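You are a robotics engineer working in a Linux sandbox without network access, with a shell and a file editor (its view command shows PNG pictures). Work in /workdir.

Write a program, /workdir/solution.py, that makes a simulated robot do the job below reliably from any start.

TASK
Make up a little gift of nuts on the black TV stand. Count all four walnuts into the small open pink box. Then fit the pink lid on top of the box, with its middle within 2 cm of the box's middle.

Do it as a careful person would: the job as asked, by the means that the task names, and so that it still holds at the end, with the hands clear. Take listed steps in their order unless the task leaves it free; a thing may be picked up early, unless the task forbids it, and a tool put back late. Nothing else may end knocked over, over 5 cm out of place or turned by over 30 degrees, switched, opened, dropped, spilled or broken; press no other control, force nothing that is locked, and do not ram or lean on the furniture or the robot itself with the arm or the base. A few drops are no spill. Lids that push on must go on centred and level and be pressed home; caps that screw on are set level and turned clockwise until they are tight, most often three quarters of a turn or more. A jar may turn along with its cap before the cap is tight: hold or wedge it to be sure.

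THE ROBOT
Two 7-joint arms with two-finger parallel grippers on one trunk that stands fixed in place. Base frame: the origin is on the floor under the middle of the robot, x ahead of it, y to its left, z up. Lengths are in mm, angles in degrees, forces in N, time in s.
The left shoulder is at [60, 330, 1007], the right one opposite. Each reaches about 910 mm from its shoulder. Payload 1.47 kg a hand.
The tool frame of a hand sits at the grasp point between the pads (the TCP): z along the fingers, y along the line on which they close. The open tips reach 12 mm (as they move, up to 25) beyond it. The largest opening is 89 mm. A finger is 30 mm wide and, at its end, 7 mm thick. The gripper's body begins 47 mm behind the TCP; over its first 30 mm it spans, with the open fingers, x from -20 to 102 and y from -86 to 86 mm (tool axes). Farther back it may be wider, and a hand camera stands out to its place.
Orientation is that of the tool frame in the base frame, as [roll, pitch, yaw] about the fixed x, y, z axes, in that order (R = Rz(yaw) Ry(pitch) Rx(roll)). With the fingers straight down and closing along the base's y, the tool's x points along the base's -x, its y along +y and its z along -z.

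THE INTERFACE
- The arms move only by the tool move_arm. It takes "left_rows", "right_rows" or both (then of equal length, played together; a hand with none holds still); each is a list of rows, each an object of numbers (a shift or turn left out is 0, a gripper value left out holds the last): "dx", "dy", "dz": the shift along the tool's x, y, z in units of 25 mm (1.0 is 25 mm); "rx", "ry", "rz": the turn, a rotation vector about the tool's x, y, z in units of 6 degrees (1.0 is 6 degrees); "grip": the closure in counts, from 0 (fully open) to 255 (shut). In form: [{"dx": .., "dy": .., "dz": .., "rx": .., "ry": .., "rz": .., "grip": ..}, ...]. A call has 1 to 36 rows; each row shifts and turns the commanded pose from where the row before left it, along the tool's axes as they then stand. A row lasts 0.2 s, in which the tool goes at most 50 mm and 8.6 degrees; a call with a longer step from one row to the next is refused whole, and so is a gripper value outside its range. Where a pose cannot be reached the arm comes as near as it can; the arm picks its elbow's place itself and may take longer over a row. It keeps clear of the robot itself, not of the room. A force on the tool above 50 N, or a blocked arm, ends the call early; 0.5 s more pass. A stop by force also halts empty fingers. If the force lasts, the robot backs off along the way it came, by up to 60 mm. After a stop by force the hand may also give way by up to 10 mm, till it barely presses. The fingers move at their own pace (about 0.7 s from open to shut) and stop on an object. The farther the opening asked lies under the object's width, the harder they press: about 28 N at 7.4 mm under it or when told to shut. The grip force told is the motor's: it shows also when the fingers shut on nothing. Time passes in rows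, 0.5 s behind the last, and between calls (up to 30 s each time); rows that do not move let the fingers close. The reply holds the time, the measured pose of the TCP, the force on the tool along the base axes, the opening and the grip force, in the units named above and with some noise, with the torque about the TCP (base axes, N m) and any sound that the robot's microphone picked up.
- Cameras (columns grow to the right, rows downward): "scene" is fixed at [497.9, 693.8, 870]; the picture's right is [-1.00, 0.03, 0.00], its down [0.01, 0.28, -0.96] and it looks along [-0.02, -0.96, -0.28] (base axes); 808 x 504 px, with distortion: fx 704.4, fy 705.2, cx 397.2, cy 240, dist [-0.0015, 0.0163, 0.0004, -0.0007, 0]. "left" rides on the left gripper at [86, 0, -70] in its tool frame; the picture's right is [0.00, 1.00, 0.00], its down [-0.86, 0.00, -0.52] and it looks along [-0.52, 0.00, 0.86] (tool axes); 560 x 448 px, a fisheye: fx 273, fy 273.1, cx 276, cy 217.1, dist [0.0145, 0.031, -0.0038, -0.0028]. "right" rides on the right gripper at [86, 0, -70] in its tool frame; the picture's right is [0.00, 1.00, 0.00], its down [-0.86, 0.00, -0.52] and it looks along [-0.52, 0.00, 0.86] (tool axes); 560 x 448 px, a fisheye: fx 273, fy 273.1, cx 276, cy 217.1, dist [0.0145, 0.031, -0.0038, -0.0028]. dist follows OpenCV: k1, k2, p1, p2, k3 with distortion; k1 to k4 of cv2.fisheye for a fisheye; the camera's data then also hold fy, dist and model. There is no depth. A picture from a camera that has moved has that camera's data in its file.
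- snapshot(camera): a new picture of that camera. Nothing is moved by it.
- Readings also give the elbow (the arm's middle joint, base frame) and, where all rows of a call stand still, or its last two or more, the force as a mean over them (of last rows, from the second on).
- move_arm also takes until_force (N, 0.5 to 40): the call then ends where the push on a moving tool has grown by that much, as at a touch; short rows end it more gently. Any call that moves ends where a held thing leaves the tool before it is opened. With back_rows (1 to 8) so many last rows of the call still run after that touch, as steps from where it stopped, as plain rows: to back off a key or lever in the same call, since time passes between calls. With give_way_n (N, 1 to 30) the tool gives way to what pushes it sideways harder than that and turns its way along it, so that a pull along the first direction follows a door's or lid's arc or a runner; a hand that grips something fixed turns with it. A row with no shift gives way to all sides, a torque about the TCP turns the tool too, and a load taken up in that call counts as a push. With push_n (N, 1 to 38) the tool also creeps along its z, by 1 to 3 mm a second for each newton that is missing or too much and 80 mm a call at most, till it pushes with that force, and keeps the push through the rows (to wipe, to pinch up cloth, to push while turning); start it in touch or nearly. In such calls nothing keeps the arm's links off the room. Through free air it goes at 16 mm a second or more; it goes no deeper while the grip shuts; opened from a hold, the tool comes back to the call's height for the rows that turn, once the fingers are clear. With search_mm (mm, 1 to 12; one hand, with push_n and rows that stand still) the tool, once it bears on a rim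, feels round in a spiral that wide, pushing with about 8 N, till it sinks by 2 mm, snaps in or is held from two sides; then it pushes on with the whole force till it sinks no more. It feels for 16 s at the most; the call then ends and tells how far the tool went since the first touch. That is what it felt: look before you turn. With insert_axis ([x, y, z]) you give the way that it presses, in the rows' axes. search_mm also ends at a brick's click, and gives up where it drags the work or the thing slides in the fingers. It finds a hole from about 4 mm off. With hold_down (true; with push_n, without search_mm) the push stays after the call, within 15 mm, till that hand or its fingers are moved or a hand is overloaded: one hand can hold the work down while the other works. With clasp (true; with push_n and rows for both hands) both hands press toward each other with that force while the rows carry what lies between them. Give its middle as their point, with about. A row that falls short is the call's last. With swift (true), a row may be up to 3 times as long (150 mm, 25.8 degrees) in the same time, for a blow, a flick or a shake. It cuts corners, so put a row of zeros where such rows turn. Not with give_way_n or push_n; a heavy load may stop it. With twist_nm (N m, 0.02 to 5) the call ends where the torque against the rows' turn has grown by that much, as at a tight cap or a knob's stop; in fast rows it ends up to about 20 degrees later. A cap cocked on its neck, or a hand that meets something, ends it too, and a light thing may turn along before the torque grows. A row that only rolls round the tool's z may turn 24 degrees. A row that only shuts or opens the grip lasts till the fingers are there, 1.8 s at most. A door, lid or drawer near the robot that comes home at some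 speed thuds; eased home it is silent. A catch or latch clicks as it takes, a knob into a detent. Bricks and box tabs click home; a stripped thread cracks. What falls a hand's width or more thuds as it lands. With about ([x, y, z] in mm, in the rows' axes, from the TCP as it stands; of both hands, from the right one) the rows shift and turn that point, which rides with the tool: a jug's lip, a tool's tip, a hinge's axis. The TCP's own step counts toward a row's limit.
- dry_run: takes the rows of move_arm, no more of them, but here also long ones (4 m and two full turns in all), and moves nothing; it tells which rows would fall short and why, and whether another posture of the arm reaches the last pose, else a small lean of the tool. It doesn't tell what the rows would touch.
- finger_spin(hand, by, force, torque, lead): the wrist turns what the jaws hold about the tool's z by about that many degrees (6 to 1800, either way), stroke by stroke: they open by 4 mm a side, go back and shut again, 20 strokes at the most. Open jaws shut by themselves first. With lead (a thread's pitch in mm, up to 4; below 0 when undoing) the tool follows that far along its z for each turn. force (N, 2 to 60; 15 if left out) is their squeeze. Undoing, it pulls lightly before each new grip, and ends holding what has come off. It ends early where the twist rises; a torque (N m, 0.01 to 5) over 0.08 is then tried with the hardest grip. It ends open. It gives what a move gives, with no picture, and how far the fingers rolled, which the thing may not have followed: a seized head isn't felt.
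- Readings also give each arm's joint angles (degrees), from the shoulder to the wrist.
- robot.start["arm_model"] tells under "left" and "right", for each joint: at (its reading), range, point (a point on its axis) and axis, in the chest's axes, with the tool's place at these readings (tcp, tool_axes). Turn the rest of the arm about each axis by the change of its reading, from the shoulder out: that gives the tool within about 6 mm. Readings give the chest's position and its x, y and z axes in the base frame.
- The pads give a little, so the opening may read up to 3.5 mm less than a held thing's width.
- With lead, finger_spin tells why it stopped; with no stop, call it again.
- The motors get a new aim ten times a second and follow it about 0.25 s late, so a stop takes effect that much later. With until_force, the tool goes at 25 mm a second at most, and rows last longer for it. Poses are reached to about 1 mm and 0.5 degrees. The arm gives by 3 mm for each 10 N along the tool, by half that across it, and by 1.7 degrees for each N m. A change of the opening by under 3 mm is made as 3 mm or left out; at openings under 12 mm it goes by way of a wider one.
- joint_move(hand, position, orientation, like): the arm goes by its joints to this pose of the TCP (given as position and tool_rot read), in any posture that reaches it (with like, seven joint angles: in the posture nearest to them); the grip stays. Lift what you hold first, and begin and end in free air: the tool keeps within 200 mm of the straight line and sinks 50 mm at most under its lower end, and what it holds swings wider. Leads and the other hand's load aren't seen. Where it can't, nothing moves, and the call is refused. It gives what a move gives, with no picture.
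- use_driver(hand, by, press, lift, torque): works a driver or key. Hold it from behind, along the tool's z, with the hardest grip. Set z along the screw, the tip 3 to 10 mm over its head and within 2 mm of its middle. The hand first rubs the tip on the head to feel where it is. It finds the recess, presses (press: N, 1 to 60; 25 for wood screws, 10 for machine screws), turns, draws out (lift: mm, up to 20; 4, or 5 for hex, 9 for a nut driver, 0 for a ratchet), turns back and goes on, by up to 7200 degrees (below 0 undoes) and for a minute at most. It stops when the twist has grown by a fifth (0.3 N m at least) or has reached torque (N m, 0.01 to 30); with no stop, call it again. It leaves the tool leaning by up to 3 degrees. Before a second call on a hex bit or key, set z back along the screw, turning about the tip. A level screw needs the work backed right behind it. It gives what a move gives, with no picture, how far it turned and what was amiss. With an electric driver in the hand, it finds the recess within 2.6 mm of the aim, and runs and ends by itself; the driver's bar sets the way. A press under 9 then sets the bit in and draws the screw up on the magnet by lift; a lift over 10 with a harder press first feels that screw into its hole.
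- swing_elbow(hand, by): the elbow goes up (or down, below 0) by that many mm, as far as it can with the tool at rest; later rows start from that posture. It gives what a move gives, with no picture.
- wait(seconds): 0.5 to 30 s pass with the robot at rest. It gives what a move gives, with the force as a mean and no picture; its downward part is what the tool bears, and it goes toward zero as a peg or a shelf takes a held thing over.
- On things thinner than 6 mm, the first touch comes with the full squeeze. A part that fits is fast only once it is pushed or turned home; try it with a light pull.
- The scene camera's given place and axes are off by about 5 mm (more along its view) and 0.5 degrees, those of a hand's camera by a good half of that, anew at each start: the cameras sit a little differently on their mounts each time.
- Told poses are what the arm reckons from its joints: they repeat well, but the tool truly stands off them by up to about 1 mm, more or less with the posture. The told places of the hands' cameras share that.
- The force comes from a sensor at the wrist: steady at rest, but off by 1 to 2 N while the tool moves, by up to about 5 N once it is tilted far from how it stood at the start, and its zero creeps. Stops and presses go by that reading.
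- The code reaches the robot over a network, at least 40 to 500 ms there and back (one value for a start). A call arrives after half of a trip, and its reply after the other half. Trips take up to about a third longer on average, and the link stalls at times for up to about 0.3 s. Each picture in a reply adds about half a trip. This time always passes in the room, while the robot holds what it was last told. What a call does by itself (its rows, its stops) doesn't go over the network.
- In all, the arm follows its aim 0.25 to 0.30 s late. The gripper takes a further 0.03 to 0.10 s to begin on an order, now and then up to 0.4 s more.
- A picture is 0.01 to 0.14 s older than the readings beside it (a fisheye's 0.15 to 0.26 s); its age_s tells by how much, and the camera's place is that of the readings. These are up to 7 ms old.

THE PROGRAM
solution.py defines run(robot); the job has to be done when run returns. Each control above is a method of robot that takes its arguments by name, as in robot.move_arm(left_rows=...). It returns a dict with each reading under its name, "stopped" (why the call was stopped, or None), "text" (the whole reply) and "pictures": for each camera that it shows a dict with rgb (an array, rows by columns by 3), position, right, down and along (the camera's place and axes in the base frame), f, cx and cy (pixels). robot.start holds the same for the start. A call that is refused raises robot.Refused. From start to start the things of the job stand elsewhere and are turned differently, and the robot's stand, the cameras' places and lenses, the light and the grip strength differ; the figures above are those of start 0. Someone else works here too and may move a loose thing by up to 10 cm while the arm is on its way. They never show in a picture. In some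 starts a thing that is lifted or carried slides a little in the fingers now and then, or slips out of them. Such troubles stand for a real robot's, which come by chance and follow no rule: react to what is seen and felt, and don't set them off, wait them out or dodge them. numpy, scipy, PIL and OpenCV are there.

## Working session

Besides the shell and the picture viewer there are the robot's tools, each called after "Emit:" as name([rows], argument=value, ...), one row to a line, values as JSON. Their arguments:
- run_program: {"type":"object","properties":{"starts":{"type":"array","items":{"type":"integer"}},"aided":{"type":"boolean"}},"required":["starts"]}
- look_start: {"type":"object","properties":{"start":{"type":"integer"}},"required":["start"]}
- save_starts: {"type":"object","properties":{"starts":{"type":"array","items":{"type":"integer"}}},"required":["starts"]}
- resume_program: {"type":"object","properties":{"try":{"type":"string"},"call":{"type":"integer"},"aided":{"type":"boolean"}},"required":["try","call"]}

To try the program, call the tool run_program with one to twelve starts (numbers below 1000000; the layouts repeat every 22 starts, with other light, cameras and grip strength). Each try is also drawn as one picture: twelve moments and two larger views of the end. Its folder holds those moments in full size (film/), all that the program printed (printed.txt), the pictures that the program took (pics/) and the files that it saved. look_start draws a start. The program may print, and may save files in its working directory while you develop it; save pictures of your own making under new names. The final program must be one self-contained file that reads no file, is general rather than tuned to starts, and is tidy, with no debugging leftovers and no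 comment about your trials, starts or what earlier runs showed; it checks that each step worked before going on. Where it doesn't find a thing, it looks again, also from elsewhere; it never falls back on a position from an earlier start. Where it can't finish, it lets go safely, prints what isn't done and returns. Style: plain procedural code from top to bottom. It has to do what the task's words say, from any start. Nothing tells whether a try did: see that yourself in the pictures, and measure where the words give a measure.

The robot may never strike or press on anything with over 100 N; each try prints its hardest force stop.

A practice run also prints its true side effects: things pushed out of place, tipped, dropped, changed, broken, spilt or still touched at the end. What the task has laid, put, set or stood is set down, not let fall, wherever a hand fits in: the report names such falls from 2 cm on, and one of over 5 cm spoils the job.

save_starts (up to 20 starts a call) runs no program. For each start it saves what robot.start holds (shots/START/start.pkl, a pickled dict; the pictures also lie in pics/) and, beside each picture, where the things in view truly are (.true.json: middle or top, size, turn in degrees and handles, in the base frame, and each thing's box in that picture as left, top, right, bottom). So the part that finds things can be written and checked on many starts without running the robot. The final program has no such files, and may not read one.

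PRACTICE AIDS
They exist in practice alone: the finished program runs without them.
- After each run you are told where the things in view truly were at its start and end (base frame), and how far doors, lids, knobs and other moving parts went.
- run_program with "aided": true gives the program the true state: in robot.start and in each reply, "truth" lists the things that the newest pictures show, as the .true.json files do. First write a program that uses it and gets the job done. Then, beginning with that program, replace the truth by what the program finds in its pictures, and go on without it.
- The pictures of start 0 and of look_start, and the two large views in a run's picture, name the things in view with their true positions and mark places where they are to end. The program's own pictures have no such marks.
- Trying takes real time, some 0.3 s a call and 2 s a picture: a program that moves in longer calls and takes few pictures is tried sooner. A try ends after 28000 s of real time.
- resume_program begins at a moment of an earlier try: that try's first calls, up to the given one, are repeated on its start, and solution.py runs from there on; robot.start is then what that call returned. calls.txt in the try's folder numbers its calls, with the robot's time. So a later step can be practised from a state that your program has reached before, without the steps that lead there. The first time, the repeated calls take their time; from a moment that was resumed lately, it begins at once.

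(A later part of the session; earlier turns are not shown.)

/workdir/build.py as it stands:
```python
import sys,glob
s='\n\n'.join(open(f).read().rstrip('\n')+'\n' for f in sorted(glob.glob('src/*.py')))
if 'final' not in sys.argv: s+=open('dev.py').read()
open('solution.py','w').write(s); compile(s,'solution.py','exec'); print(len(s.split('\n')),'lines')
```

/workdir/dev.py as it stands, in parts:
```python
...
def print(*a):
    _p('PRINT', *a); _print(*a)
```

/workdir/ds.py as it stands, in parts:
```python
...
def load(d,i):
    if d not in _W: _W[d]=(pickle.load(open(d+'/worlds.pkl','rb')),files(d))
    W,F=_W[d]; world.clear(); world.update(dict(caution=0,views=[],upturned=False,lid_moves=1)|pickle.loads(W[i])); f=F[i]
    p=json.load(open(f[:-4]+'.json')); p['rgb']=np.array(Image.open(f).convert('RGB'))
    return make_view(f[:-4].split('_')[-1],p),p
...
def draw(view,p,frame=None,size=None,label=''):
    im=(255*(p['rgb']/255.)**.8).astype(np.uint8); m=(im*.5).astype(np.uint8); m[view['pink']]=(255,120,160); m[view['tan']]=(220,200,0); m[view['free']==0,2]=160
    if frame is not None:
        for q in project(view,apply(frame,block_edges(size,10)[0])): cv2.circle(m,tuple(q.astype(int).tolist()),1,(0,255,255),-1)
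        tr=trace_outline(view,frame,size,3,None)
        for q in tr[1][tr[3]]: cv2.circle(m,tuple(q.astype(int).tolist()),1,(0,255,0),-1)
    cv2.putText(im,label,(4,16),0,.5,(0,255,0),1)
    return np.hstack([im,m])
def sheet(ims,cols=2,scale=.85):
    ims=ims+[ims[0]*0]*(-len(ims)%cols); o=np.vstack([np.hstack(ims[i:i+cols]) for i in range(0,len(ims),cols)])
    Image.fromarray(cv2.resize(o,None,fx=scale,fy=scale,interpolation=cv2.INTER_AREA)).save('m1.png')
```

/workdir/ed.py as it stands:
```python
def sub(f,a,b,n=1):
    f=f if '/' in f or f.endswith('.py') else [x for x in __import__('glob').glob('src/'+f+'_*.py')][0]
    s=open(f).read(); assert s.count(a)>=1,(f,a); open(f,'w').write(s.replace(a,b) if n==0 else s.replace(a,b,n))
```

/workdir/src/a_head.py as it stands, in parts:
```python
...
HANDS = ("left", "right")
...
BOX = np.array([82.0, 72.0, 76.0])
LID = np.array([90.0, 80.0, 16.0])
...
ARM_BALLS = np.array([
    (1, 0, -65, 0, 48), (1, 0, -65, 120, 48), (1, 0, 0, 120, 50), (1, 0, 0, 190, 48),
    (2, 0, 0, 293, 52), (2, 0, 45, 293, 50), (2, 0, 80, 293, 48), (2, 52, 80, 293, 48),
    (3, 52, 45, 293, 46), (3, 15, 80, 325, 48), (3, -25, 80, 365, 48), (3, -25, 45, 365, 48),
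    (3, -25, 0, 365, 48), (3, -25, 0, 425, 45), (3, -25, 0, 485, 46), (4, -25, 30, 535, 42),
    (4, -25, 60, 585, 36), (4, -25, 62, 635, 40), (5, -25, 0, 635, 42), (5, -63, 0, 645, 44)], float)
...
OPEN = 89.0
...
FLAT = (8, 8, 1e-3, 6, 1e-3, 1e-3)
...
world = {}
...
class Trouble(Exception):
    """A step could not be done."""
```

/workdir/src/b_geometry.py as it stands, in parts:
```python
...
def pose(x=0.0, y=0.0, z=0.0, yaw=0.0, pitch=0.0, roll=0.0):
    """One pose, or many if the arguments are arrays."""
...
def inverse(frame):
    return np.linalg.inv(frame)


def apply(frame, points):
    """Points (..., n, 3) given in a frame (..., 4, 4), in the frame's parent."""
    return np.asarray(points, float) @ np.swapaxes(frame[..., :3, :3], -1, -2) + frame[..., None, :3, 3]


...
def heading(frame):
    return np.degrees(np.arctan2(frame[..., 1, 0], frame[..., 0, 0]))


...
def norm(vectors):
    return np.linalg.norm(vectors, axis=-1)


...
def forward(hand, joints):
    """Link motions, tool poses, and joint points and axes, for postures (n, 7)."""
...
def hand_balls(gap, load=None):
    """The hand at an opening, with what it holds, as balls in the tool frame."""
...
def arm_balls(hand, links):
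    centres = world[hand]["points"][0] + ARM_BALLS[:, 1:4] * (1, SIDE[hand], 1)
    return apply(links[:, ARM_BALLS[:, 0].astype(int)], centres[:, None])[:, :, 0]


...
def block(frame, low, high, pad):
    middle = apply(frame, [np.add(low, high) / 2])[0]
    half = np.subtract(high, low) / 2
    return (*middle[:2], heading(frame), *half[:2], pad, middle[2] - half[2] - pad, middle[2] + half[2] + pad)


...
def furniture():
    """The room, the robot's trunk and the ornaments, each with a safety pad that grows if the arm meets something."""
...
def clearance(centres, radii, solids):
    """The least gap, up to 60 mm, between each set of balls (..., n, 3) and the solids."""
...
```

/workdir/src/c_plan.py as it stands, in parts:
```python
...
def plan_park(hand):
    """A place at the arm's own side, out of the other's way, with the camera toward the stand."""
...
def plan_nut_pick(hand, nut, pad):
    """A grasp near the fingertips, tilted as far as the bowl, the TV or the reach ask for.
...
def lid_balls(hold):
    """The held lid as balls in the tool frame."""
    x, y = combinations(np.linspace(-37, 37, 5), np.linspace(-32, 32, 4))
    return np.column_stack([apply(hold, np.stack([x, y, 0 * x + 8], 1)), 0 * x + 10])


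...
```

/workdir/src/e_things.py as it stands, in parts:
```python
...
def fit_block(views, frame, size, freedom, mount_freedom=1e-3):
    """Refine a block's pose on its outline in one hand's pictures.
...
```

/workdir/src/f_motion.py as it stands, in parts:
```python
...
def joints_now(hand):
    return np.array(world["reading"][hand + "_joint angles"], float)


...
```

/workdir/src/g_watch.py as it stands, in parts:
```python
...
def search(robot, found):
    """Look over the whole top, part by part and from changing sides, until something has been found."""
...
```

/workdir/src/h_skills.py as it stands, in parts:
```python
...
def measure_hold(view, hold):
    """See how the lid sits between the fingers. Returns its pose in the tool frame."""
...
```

```bash
cd /workdir && python - <<'E'
from ed import sub
sub('b','''              block(chimney, (-105, 125, 0), (0, 1500, 1030), 15 + extra),
              block(chimney, (-85, 225, 0), (0, 1500, 1200), 15),
''','''              block(chimney, (-75, 200, 0), (0, 1500, 1000), 15 + extra),
              block(chimney, (-158, 165, 993), (0, 1500, 1017), 20 + extra),
              block(chimney, (-115, 225, 1000), (0, 1500, 1200), 15),
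''')
sub('b','''    """The room, the robot's trunk and the ornaments, each with a safety pad that grows if the arm meets something."""
''','''    """TV, chimney breast, fire surround, mantel shelf and its pictures, walls, the robot's trunk and the ornaments.

    Each has a safety pad that grows if the arm meets something.
    """
''')
E
cat > t44.py <<'E'
from ds import *
from multiprocessing import Pool
def one(d):
    cv2.setNumThreads(1)
    W=pickle.load(open(d+'/worlds.pkl','rb')); least=(99,)
    for i,w in enumerate(W):
        world.clear(); world.update(pickle.loads(w)); S=furniture()[3:5]
        links,tool,_,_=forward('left',joints_now('left')[None]); hb=hand_balls(OPEN)
        a=float(clearance(arm_balls('left',links)[0],ARM_BALLS[:,4],S)); h=float(clearance(apply(tool[0],hb[:,:3]),hb[:,3],S))
        least=min(least,(round(min(a,h)),i,round(a),round(h)))
    world.clear(); world.update(pickle.loads(W[3])); P=plan_park('left'); S=furniture()
    links,tool,_,_=forward('left',P['joints'][None])
    return d[5:],least,P['poses'][0][:3,3],round(heading(P['poses'][0])),round(float(clearance(arm_balls('left',links)[0],ARM_BALLS[:,4],S))),round(float(clearance(apply(tool[0],hb[:,:3]),hb[:,3],S)))
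if __name__=='__main__':
    with Pool(2) as p:
        for r in p.imap(one,sorted(glob.glob('runs/029*')+glob.glob('runs/032*'))): print(*r)
E
python t44.py; cat t28.py | head -60
```

```text
029_start200 (11, 20, 60, 11) [350. 250. 920.] 142 52 24
029_start201 (60, 0, 60, 60) [310. 370. 920.] 142 60 19
029_start202 (60, 0, 60, 60) [270. 370. 920.] 149 60 38
029_start203 (8, 20, 56, 8) [350. 250. 920.] 143 60 34
029_start204 (-4, 21, 60, -4) [270. 370. 920.] 148 60 16
029_start205 (10, 20, 59, 10) [350. 250. 920.] 142 53 29
029_start206 (60, 0, 60, 60) [270. 490. 920.] 114 60 60
029_start207 (60, 0, 60, 60) [310. 310. 920.] 146 60 20
029_start208 (24, 0, 24, 60) [270. 490. 920.] 113 60 60
029_start209 (-5, 17, 55, -5) [310. 370. 920.] 134 60 21
029_start210 (60, 0, 60, 60) [310. 310. 920.] 146 60 21
029_start211 (60, 0, 60, 60) [310. 370. 920.] 141 59 17
032_start212 (-9, 20, 60, -9) [270. 370. 920.] 148 60 15
032_start213 (10, 21, 59, 10) [350. 250. 920.] 143 56 29
032_start214 (12, 20, 60, 12) [350. 250. 920.] 143 56 32
032_start215 (54, 26, 54, 60) [310. 310. 860.] 141 35 23
032_start216 (53, 13, 53, 60) [310. 310. 860.] 140 33 20
032_start217 (34, 0, 34, 60) [310. 310. 860.] 140 33 17
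032_start218 (47, 23, 47, 60) [310. 310. 860.] 141 35 25
032_start219 (60, 0, 60, 60) [270. 490. 920.] 109 60 60
032_start220 (2, 0, 2, 60) [270. 490. 920.] 113 60 60
032_start221 (10, 27, 59, 10) [350. 250. 920.] 142 53 30
032_start228 (60, 0, 60, 60) [270. 490. 920.] 113 60 60
032_start231 (60, 0, 60, 60) [310. 310. 920.] 141 60 25
import lib,time
from ds import *
class R: pass
for s in map(int,sys.argv[1:]):
    r=R(); r.start=lib.load(s); world.clear(); get_bearings(r); o=''; T=lib.truth(s)
    b=T['pedestal bowl'][0]; world['stand']=pose(*b['centre'][:2],0,b['yaw']+90)@pose(-159.2,198.3)
    for k,n in (('box','bead box'),('lid','bead box lid')): world[k]=pose(*T[n][0]['centre'][:2],TOP,T[n][0]['yaw'])
    world['box_home']=world['box']
    seat=np.array([3,0,16.4])
    ps=[plan_nut_release(h,world["box"],seat,34,BOX_SPOTS[0]) for h in HANDS]
    lays=lay_plans(world['box'][None],np.zeros(1))
    takes=[(plan_lid_take(l['hand'],l['hold'],both_ways(world['lid']),np.zeros(2)),l) for l in lays]
    takes=[round(t['cost']+l['cost']) for t,l in takes if t]
    pr=best_of(plan_press)
    picks=[[p and round(p['cost']) for p in (plan_nut_pick(h,n) for h in HANDS)] for n in world['nuts']]
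    o='release %s lays %s takes %s press %s picks %s'%([p and round(p['cost']) for p in ps],[round(l['cost']) for l in lays[:2]],sorted(takes)[:2],pr and round(pr['cost']),picks)
    if not lays: p=plan_better_box_place(); o+=' SLIDE %s'%(p and (round(p['cost']),round(p['lay']['cost'])),)
    elif not takes: p=plan_better_lid_place(lays); o+=' DRAG %s'%(p and round(p['cost']))
    print(s,o,flush=True)
```

```bash
cd /workdir && sed -i 's/plan_nut_pick(h,n)/plan_nut_pick(h,n,3)/; s/(round(p\[.cost.\]),round(p\[.lay.\]\[.cost.\]))/round(p["cost"])/' t28.py && (python t28.py 0 1 2 3 4 5 6 7 8 9 10 > /tmp/a.txt 2>&1 & python t28.py 11 12 13 14 15 16 17 18 19 20 21 > /tmp/b.txt 2>&1; wait); cat /tmp/a.txt /tmp/b.txt | cut -c1-200
```

```text
0 release [17, 24] lays [6, 10] takes [] press 3 picks [[4, 9], [16, 14], [16, 12], [80, 51]] DRAG 38
1 release [23, 41] lays [10, 12] takes [38, 43] press 6 picks [[8, 4], [34, 17], [None, 62], [23, 11]]
2 release [99, None] lays [] takes [] press 34 picks [[10, 6], [10, 5], [32, 15], [None, 62]] SLIDE 65
3 release [42, None] lays [71] takes [] press 18 picks [[10, 9], [6, 4], [7, 7], [53, 45]] DRAG 11
4 release [22, 43] lays [9, 11] takes [34, 43] press 5 picks [[6, 8], [12, 20], [15, 12], [56, 53]]
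5 release [35, 115] lays [27, 30] takes [41, 47] press 19 picks [[9, 7], [38, 18], [None, 61], [32, 13]]
6 release [22, None] lays [9, 12] takes [31, 35] press 6 picks [[7, 8], [23, 15], [None, 71], [20, 26]]
7 release [24, 29] lays [9, 12] takes [] press 9 picks [[8, 4], [35, 17], [26, 12], [None, None]] DRAG 28
8 release [84, None] lays [33, 33] takes [88, 94] press 23 picks [[6, 8], [15, 16], [10, 10], [73, 50]]
9 release [19, 47] lays [8, 14] takes [35, 71] press 5 picks [[5, 4], [17, 14], [12, 10], [83, 61]]
10 release [18, 32] lays [6, 11] takes [] press 4 picks [[7, 9], [15, 15], [17, 12], [75, 48]] DRAG 46
11 release [20, 25] lays [10, 10] takes [21, 22] press 4 picks [[4, 5], [16, 16], [13, 13], [58, 57]]
12 release [24, None] lays [7, 12] takes [34, 38] press 6 picks [[5, 5], [19, 17], [14, 13], [None, None]]
13 release [41, None] lays [31, 33] takes [55, 67] press 17 picks [[4, 4], [15, 16], [15, 12]]
14 release [21, None] lays [8, 13] takes [44, 46] press 5 picks [[17, 23], [7, 10], [21, 14], [None, 69]]
15 release [115, None] lays [19, 22] takes [30, 33] press 22 picks [[9, 6], [33, 16], [None, None], [24, 12]]
16 release [38, 59] lays [] takes [] press 19 picks [[8, 5], [35, 18], [None, None], [27, 13]] SLIDE 40
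17 release [23, 21] lays [7, 8] takes [22, 28] press 6 picks [[5, 4], [16, 15], [76, 62], [11, 11]]
18 release [36, 72] lays [25, 32] takes [66, 77] press 19 picks [[5, 5], [20, 19], [16, 14], [None, None]]
19 release [51, None] lays [21, 21] takes [31, 32] press 21 picks [[16, 16], [10, 11], [7, 6], [62, 50]]
20 release [23, 53] lays [9, 11] takes [62, 83] press 8 picks [[18, 17], [None, 61], [5, 5], [13, 12]]
21 release [20, 25] lays [7, 8] takes [] press 3 picks [[19, 23], [7, 11], [27, 21], [None, 59]] DRAG 45
```

```bash
cd /workdir && cat > t45.py <<'E'
from ds import *
from multiprocessing import Pool
def one(d):
    cv2.setNumThreads(1)
    W=[pickle.loads(w) for w in pickle.load(open(d+'/worlds.pkl','rb'))]
    W=[w for w in W if len(w['nuts'])==1 and w['boxed']==3]
    if not W: return d[5:],None
    world.clear(); world.update(W[0]); nut=world['nuts'][0]; nut['tried']=[]; b=world['bowl'].copy(); way=nut['at']-b; way[2]=0; r=norm(way); o=[]
    for s in (0,4,8,12,16):
        world['bowl']=b+way/r*s
        c=[p['cost'] for p in (plan_nut_pick(h,nut,3) for h in HANDS) if p]
        o.append(round(min(c)) if c else None)
    return d[5:],round(r),o
if __name__=='__main__':
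    with Pool(2) as p:
        for r in p.imap(one,sorted(glob.glob('runs/029*')+glob.glob('runs/032*'))): print(*r)
E
python t45.py
```

```text
029_start200 127 [60, 63, 86, 89, None]
029_start201 131 [52, 59, 63, 87, 94]
029_start202 128 [61, 65, 93, 101, None]
029_start203 125 [64, 87, 87, 94, None]
029_start204 133 [66, 70, 98, 98, 104]
029_start205 127 [61, 88, 88, 93, None]
029_start206 128 [58, 62, 80, 81, None]
029_start207 129 [58, 64, 70, 89, 99]
029_start208 127 [59, 62, 80, 81, None]
029_start209 193 [12, 15, 16, 17, 19]
029_start210 128 [60, 64, 87, 90, None]
029_start211 129 [56, 63, 87, 90, None]
032_start212 130 [68, 73, 97, 101, None]
032_start213 129 [56, 63, 86, 87, 93]
032_start214 127 [59, 64, 87, 90, None]
032_start215 129 [50, 57, 84, 84, 92]
032_start216 128 [58, 63, 86, 87, None]
032_start217 131 [52, 61, 87, 87, 90]
032_start218 127 [59, 64, 87, 89, None]
032_start219 128 [59, 79, 79, 83, None]
032_start220 131 [52, 60, 62, 79, 80]
032_start221 126 [62, 64, 87, 90, None]
032_start228 128 [57, 62, 80, 81, None]
032_start231 131 [51, 60, 63, 86, 89]
```

```bash
cd /workdir && for s in 212 213 217 221; do echo "== $s"; n=$(grep -n "Setback: the \(lid\|box\) is not" runs/032_start$s/log.txt | head -1 | cut -d: -f1); sed -n "$((n-13)),$((n+9))p" runs/032_start$s/log.txt | grep "track \|look #\|approach\|PRINT\|calibrate" | cut -c1-150; done; grep -h "slide_lid\|slide the lid" runs/032*/log.txt | grep -c "> slide_lid"; for f in runs/032*/log.txt; do grep -A16 "approach slide the lid" $f | grep "slide the lid\|set_gap 0\|set_gap 60\|set_gap 36\|track lid" | cut -c1-120 | sed "s#^#${f:14:3}#"; done
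```

```text
== 212
 277.9   = look #30 (570.5 193.7 588.9 | y115.3 p-0.2 r170.3) 
 277.9   = track box True (566.4 206.6 460.0 | y24.9 p-0.0 r0.0) 
 277.9   = track lid True (694.5 304.1 460.0 | y75.3 p-0.0 r0.0) 
 277.9     > approach take the lid left cost 22 end (693.0 298.1 485.5 | y75.3 p-37.0 r-180.0)
 285.6     = look #31 (688.2 278.3 548.4 | y75.3 p-37.1 r-179.9) 
 285.6     = track lid True (688.0 303.1 460.0 | y74.9 p-0.0 r0.0) 
 285.6 PRINT Setback: the lid is not where it was.
 285.6     > approach take the lid left cost 15 end (686.3 297.1 485.5 | y74.9 p-37.0 r-180.0)
 288.8     = look #32 (681.1 276.8 548.3 | y74.8 p-37.1 r-179.8) 
 288.8     = track lid True (687.9 302.8 460.0 | y75.0 p-0.0 r0.0) 
== 213
 322.1     = look #33 (515.4 138.7 551.2 | y-21.6 p-19.7 r-179.8) 
 322.1     > approach lay the lid on the box left cost 11 end (656.3 233.9 547.5 | y21.6 p-20.0 r-180.0)
 328.6     = look #34 (603.0 208.5 579.3 | y21.4 p-19.9 r-179.9) 
 328.6     = track box False (656.5 229.7 460.0 | y21.6 p-0.0 r0.0) 
 328.6     > approach have a look left cost 8 end (577.6 201.0 640.8 | y20.0 p-45.0 r180.0)
 335.8     = look #35 (577.9 200.9 640.4 | y19.9 p-45.0 r-179.7) 
 335.8     = track box False (656.5 229.7 460.0 | y21.6 p-0.0 r0.0) 
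 335.8 PRINT Setback: the box is not where it was.
 335.8   > approach put a thing down left cost 7 end (526.5 133.8 483.5 | y-21.3 p-20.0 r-180.0)
 353.9 = look #36 (515.4 137.9 550.7 | y-21.0 p-20.0 r-179.9) 
 353.9 = track box False None 
== 217
 227.6   = look #24 (643.7 96.2 587.6 | y-38.5 p-20.2 r-170.0) 
 227.6   = track box True (652.3 96.7 460.0 | y51.8 p-0.0 r-0.0) 
 227.6   = track lid True (524.6 72.7 460.0 | y-129.2 p-0.0 r-0.0) 
 227.6     > approach take the lid left cost 7 end (521.8 69.3 484.8 | y50.8 p-29.0 r-180.0)
 237.1     = look #25 (511.2 56.5 550.5 | y50.4 p-29.0 r-179.8) 
 237.1     = track lid True (518.5 72.7 460.0 | y-39.6 p0.0 r0.0) 
 237.1 PRINT Setback: the lid is not where it was.
 237.1     > approach take the lid left cost 6 end (515.1 75.5 484.8 | y-39.6 p-29.0 r-180.0)
 244.9     = look #26 (502.4 86.5 550.5 | y-39.4 p-29.1 r179.8) 
 244.9     = track lid True (519.0 72.3 460.0 | y-39.6 p-0.0 r0.0) 
== 221
 273.3   = track box True (524.6 202.0 460.0 | y47.3 p-0.0 r-0.0) 
 273.3   = track lid True (675.1 176.1 460.0 | y-132.2 p0.0 r0.0) 
 273.3     > approach take the lid left cost 14 end (672.1 172.9 484.8 | y47.8 p-29.0 r180.0)
 294.2     = look #30 (661.0 159.8 550.0 | y48.0 p-29.0 r180.0) 
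 294.2     = track lid True (671.8 185.7 460.0 | y138.6 p-0.0 r0.0) 
 294.2 PRINT Setback: the lid is not where it was.
 294.2     > approach take the lid left cost 19 end (668.5 188.6 484.8 | y-41.4 p-29.0 r180.0)
 307.9     = look #31 (655.9 199.6 550.0 | y-41.4 p-29.0 r179.9) 
 307.9     = track lid True (671.5 185.7 460.0 | y138.7 p-0.0 r0.0) 
2
220 196.6     > approach slide the lid left cost 43 end (627.2 80.3 551.6 | y-53.7 p-25.0 r180.0)
220 205.9     = track lid True (707.4 24.1 460.0 | y-143.7 p-0.0 r0.0) 
220 207.3     = set_gap 60 -> 60.1 
220 218.6     = set_gap 60 -> 60.1 
220 227.0     = track lid True (631.6 73.0 460.0 | y-143.5 p-0.0 r-0.0) 
228 207.0     > approach slide the lid left cost 22 end (616.0 79.0 528.9 | y-139.3 p0.0 r-180.0)
228 213.9     = track lid True (618.4 78.7 460.0 | y100.8 p0.0 r-0.0) 
228 220.0     = set_gap 0 -> 80.0 
228 230.0     = track lid True (617.4 78.2 460.0 | y41.2 p-0.0 r-0.0) 
```

```bash
cd /workdir && sed -n '/look #36/,/Done/p' runs/032_start213/log.txt | grep "track box\|look #\|approach" | cut -c1-130 | head -24; cat > t46.py <<'E'
from ds import *
ims=[]
for a in sys.argv[1:]:
    d,i=a.split(':'); v,p=load(glob.glob('runs/'+d+'*')[0],int(i))
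    f=fit_block([v],world['box'],BOX,FLAT); print(a,{k:round(f[k],2) for k in ('share','worst','doubt')},f['pose'][:2,3]-world['box'][:2,3])
    ims.append(draw(v,p,f['pose'],BOX,label=a))
sheet(ims,1,1.3)
E
python t46.py 032_start213:34 032_start213:35
```

```text
 353.9 = look #36 (515.4 137.9 550.7 | y-21.0 p-20.0 r-179.9) 
 353.9 = track box False None 
 353.9   > approach have a look left cost 9 end (580.1 -3.6 640.8 | y0.0 p-45.0 r180.0)
 361.3   = look #37 (580.1 -3.9 640.6 | y0.2 p-45.0 r180.0) 
 361.3   = track box True (658.6 231.0 460.0 | y21.2 p-0.0 r0.0) 
 361.3     > approach take the lid left cost 8 end (575.3 117.9 484.8 | y-21.9 p-29.0 r180.0)
 368.1     = look #38 (559.6 124.4 550.3 | y-22.0 p-28.9 r179.9) 
 377.0     = look #39 (558.1 121.1 550.2 | y-22.0 p-28.9 r179.9) 
 377.0     > approach lay the lid on the box left cost 8 end (659.9 227.4 548.0 | y21.2 p-29.2 r179.8)
 383.0     = look #40 (603.8 209.1 579.9 | y21.2 p-29.3 r179.9) 
 383.0     = track box True (657.1 229.1 460.0 | y21.8 p-0.0 r0.0) 
 384.3     = look #41 (603.8 209.1 579.9 | y21.2 p-29.3 r179.9) 
 406.4       > approach have a look left cost 7 end (629.7 215.0 601.4 | y20.0 p-30.0 r180.0)
 408.6       = look #42 (629.9 214.9 601.2 | y20.1 p-30.1 r-179.9) 
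 408.6       > approach have a look left cost 43 end (573.1 129.4 613.0 | y80.0 p-45.0 r180.0)
 415.7       = look #43 (573.2 129.3 613.1 | y80.1 p-45.0 r-180.0) 
 415.7     > approach press the lid home left cost 20 end (662.3 225.8 569.6 | y51.7 p-36.0 r180.0)
 438.4       > approach have a look left cost 8 end (635.5 203.8 601.2 | y40.0 p-30.0 r180.0)
 442.5       = look #44 (635.5 203.6 601.4 | y39.8 p-29.9 r-179.8) 
 442.5       > approach have a look left cost 40 end (584.7 220.6 606.0 | y-40.0 p-15.0 r180.0)
 448.2       = look #45 (585.1 220.5 605.8 | y-39.8 p-14.9 r-179.8) 
032_start213:34 {'share': np.float64(0.0), 'worst': np.float64(0.0), 'doubt': np.float64(8.0)} [0. 0.]
032_start213:35 {'share': np.float64(0.0), 'worst': np.float64(0.0), 'doubt': np.float64(8.0)} [0. 0.]
```

View /workdir/m1.png

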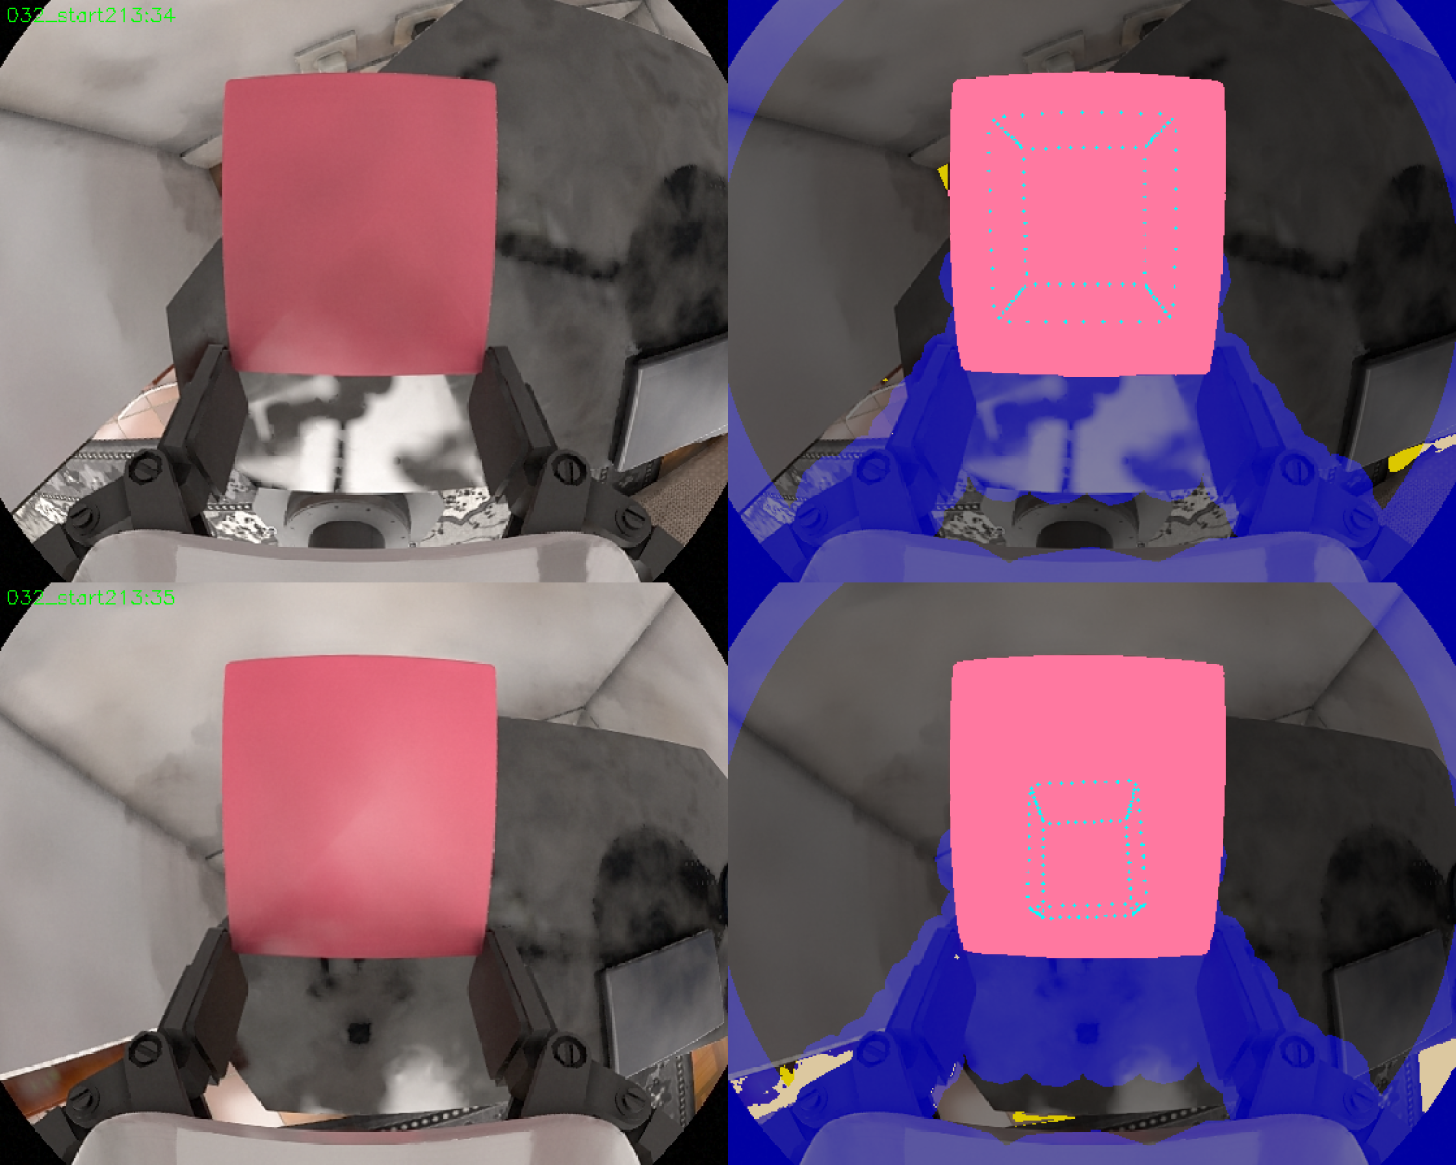

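```bash
cd /workdir && python - <<'E'
import glob,re,collections
ok=0; bad=[]; S=[]
for f in sorted(glob.glob('runs/01[3-9]*/log.txt')+glob.glob('runs/0[23]*/log.txt')):
    L=open(f).read().split('\n'); k=0
    for i,l in enumerate(L):
        if '> lay_lid' in l or '> tip_lid' in l: k=0
        if '= measure_hold' in l:
            m=re.search(r'share (\S+) worst (\S+) doubt (\S+)',L[i-1]); k+=1
            if not m: continue
            s,w,d=map(float,m.groups())
            if s>.6 and d<2: ok+=1; S.append((s,d))
            else: bad.append((f[5:18],l[:7],k,s,d))
print(ok,sorted(S)[:8],sorted(S,key=lambda x:-x[1])[:5]); print(*bad,sep='\n')
E
```

```text
232 [(0.62, 0.37), (0.69, 0.22), (0.72, 0.36), (0.78, 0.2), (0.85, 0.22), (0.85, 0.23), (0.86, 0.43), (0.88, 0.19)] [(1.0, 0.88), (0.98, 0.87), (1.0, 0.65), (1.0, 0.55), (1.0, 0.53)]
('026_start11/l', ' 127.7 ', 2, 0.58, 0.23)
('026_start5/lo', ' 238.1 ', 2, 0.6, 0.38)
('032_start213/', ' 322.1 ', 1, 0.18, 1.78)
```

```bash
cd /workdir && python - <<'E'
from ed import sub
sub('h','''    fit = fit_block([view], view["tool"] @ hold, LID, (6, 1.5, 4, 1, 6, 1))
    if fit["share"] > 0.6 and fit["doubt"] < 2:
        hold = inverse(view["tool"]) @ fit["pose"]
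    world[hand]["load"] = lid_balls(hold)
    return hold
''','''    guesses = view["tool"] @ hold @ pose(np.array([0, -14, 14, -28, 28, -42, 42]))
    fits = [fit_block([view], guess, LID, (6, 1.5, 4, 1, 6, 1)) for guess in guesses]
    fit = max(fits, key=lambda fit: fit["share"] - (fit["doubt"] > 2) + 0.1 * (fit is fits[0]))
    seen = inverse(view["tool"]) @ fit["pose"] if fit["share"] > 0.6 and fit["doubt"] < 2 else hold
    world[hand]["load"] = lid_balls(seen)
    if fit["share"] < 0.4 or norm(seen[:3, 3] - hold[:3, 3]) > 15:
        raise Trouble("the lid does not sit well between the fingers")
    return seen
''')
E
cat > t47.py <<'E'
from ds import *
import re
from multiprocessing import Pool
def one(d):
    cv2.setNumThreads(1); L=open(d+'/log.txt').read().split('\n'); out=[]
    for i,l in enumerate(L):
        if '= measure_hold' in l:
            k=[int(re.search(r'#(\d+)',m).group(1)) for m in L[:i] if 'look #' in m][-1]
            v,p=load(d,k); B=world[v['name']]['load'][:,:3]; A=lid_balls(np.eye(4))[:,:3]
            R=Rotation.align_vectors(B-B.mean(0),A-A.mean(0))[0].as_matrix(); hold=np.eye(4); hold[:3,:3]=R; hold[:3,3]=B.mean(0)-R@A.mean(0)
            old=np.array(re.search(r'measure_hold \((\S+) (\S+) (\S+)',l).groups(),float); r=[]
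            for slid in (0,10,-22,35):
                h=hold@pose(slid)
                try: s=measure_hold(v,h); r.append('%.1f'%norm(s[:3,3]-old))
                except Trouble: r.append('T%.0f'%norm(world[v['name']]['load'][:,:3].mean(0)-B.mean(0)))
            out.append('/'.join(r))
    return d[5:],out
if __name__=='__main__':
    with Pool(2) as p:
        for r in p.imap(one,sorted(glob.glob('runs/029*')+glob.glob('runs/032*'))): print(*r)
E
time python t47.py
```

```text
029_start200 ['0.1/0.1/T1/T1', '0.1/0.1/T1/T1']
029_start201 ['0.0/0.1/T1/T1', '0.0/0.0/T0/T0']
029_start202 ['0.0/0.0/T1/T1', '0.1/0.1/T0/T0']
029_start203 ['0.1/0.1/T1/T1', '0.0/0.0/T0/T0']
029_start204 ['0.1/0.1/T1/T1', '0.1/0.1/T1/T1']
029_start205 ['0.0/0.0/T1/T1', '0.0/0.1/T1/T1']
029_start206 []
029_start207 ['0.0/0.0/T1/T1', '0.1/0.1/T1/T1']
029_start208 ['0.0/0.0/T2/T2', '0.0/0.0/T1/T1']
029_start209 ['0.1/0.1/T1/T1', '0.1/0.1/T0/T0']
029_start210 ['0.1/0.1/T1/T1', '0.0/0.0/T1/T1']
029_start211 ['0.0/0.0/T1/T1', '0.0/0.1/T0/T0']
032_start212 ['0.0/0.0/T1/T1', '0.0/0.0/T0/T0']
032_start213 ['T0/T53/T22/T53', '0.1/0.1/T1/T1', '0.0/0.0/T0/T0']
032_start214 ['0.0/0.0/T1/T1', '0.1/0.1/T1/T1']
032_start215 ['0.0/0.0/T2/T2', '0.0/0.1/T1/T1']
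032_start216 ['0.0/0.0/T1/T1', '0.1/0.1/T1/T1']
032_start217 ['0.0/0.0/T0/T0', '0.1/0.1/T1/T1']
032_start218 ['0.0/0.0/T1/T1', '0.1/0.1/T1/T1']
032_start219 ['0.0/0.1/T1/T1', '0.1/0.1/T0/T0']
032_start220 ['0.0/0.0/T1/T1', '0.0/0.1/T0/T0']
032_start221 ['0.1/0.1/T1/T1', '0.0/0.0/T1/T0']
032_start228 ['0.1/0.0/T1/T1', '0.1/0.1/T0/T0']
032_start231 ['0.1/0.1/T2/T2', '0.1/0.1/T1/T1']
real	0m32.104s
user	1m1.287s
sys	0m0.454s
```

```bash
cd /workdir && python build.py && wc -l solution.py src/*.py && cat src/a_head.py
```

```text
2006 lines
  2005 solution.py
    73 src/a_head.py
   248 src/b_geometry.py
   354 src/c_plan.py
   161 src/d_vision.py
   213 src/e_things.py
   204 src/f_motion.py
   251 src/g_watch.py
   422 src/h_skills.py
  3931 total
"""Put the four walnuts into the pink box, then fit its lid and press it home.

Lengths are in mm and angles in degrees. A pose is a 4x4 matrix in the base frame.
"""
import cv2
import numpy as np
from scipy.optimize import least_squares
from scipy.spatial.transform import Rotation

HANDS = ("left", "right")
SIDE = {"left": 1, "right": -1}

# Sizes of the things. The poses of box and lid lie at the middle of their undersides.
TOP = 460.0
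BOX = np.array([82.0, 72.0, 76.0])
LID = np.array([90.0, 80.0, 16.0])
TRAY = np.array([170.0, 110.0, 12.0])  # the tablet case that the walnuts lie on
WALL = 3.0
RIM = TOP + BOX[2]
LID_DEPTH = 12.0
LID_HOME = RIM - LID_DEPTH
NUT_COUNT = 4
NUT_RADIUS = 17.0
NUT_WIDTH = 34.0
NUT_LEVELS = (TOP + 27.0, TOP + 15.0)  # middle of a walnut on the tablet case, on the bare top
BOWL_RADIUS = 150.0
BOWL_RIM = TOP + 155.0
BALL_RADIUS = 36.0

# The furniture, measured from the middle of the stand's front edge (x back, y left).
STAND_OUTLINE = np.array([(0, 361), (73, 413), (150, 411), (368, 200),
                          (368, -200), (150, -411), (73, -413), (0, -361)], float)
STAND_MIDDLE = np.array([184.0, 0.0, 0.0])
TV_FACE = (135.6, 0.0, 0.0, -10.45)
TV_BOTTOM = 808.0
CHIMNEY_CORNER = (63.5, 464.0, 0.0, 24.0)

# The upright left arm as balls: link, x, y, z from the shoulder, radius. The right arm mirrors it.
ARM_BALLS = np.array([
    (1, 0, -65, 0, 48), (1, 0, -65, 120, 48), (1, 0, 0, 120, 50), (1, 0, 0, 190, 48),
    (2, 0, 0, 293, 52), (2, 0, 45, 293, 50), (2, 0, 80, 293, 48), (2, 52, 80, 293, 48),
    (3, 52, 45, 293, 46), (3, 15, 80, 325, 48), (3, -25, 80, 365, 48), (3, -25, 45, 365, 48),
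    (3, -25, 0, 365, 48), (3, -25, 0, 425, 45), (3, -25, 0, 485, 46), (4, -25, 30, 535, 42),
    (4, -25, 60, 585, 36), (4, -25, 62, 635, 40), (5, -25, 0, 635, 42), (5, -63, 0, 645, 44)], float)
# Wrist, gripper body and camera as balls in the tool frame: x, y, z, radius.
BODY_BALLS = np.array([
    (0, 0, -255, 39), (0, 0, -230, 39), (0, 0, -200, 39), (0, 0, -165, 40), (0, 45, -163, 13), (0, -45, -163, 13),
    (0, 12, -135, 37), (0, -12, -135, 37), (2, 20, -105, 33), (2, -20, -105, 33),
    (4, 29, -72, 26), (4, 0, -72, 26), (4, -29, -72, 26),
    (92, 6, -80, 17.5), (92, -6, -80, 17.5), (70, 0, -96, 10), (52, 0, -110, 10)]
    + [(-49, y, z, 7) for y in (-10, 0, 10) for z in (-88, -100, -112)], float)
JOINT_LOW = np.array([-160.0, -100.0, -130.0, 40.0, -165.0, -60.0, -166.0])
JOINT_HIGH = np.array([160.0, 108.0, 130.0, 168.0, 165.0, 140.0, 166.0])
WRIST_REACH = 640.0
CAMERA = np.array([86.0, 0.0, -70.0])

OPEN = 89.0
NUT_GAP = 52.0
NUT_SEAT = np.array([0.0, 0.0, 16.4])  # where a walnut best sits in the tool frame
# Where each walnut is best let go, in the box's frame: one to a corner, so that they do not pile up.
BOX_SPOTS = np.array([(9, 15, 43), (-9, -15, 43), (-9, 15, 53), (9, -15, 53)], float)
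# How far a thing may be off its known pose, if it lies flat and if it may lean.
FLAT = (8, 8, 1e-3, 6, 1e-3, 1e-3)
LOOSE = (6, 6, 6, 5, 5, 5)

world = {}
rng = np.random.default_rng(0)


class Trouble(Exception):
    """A step could not be done."""
```

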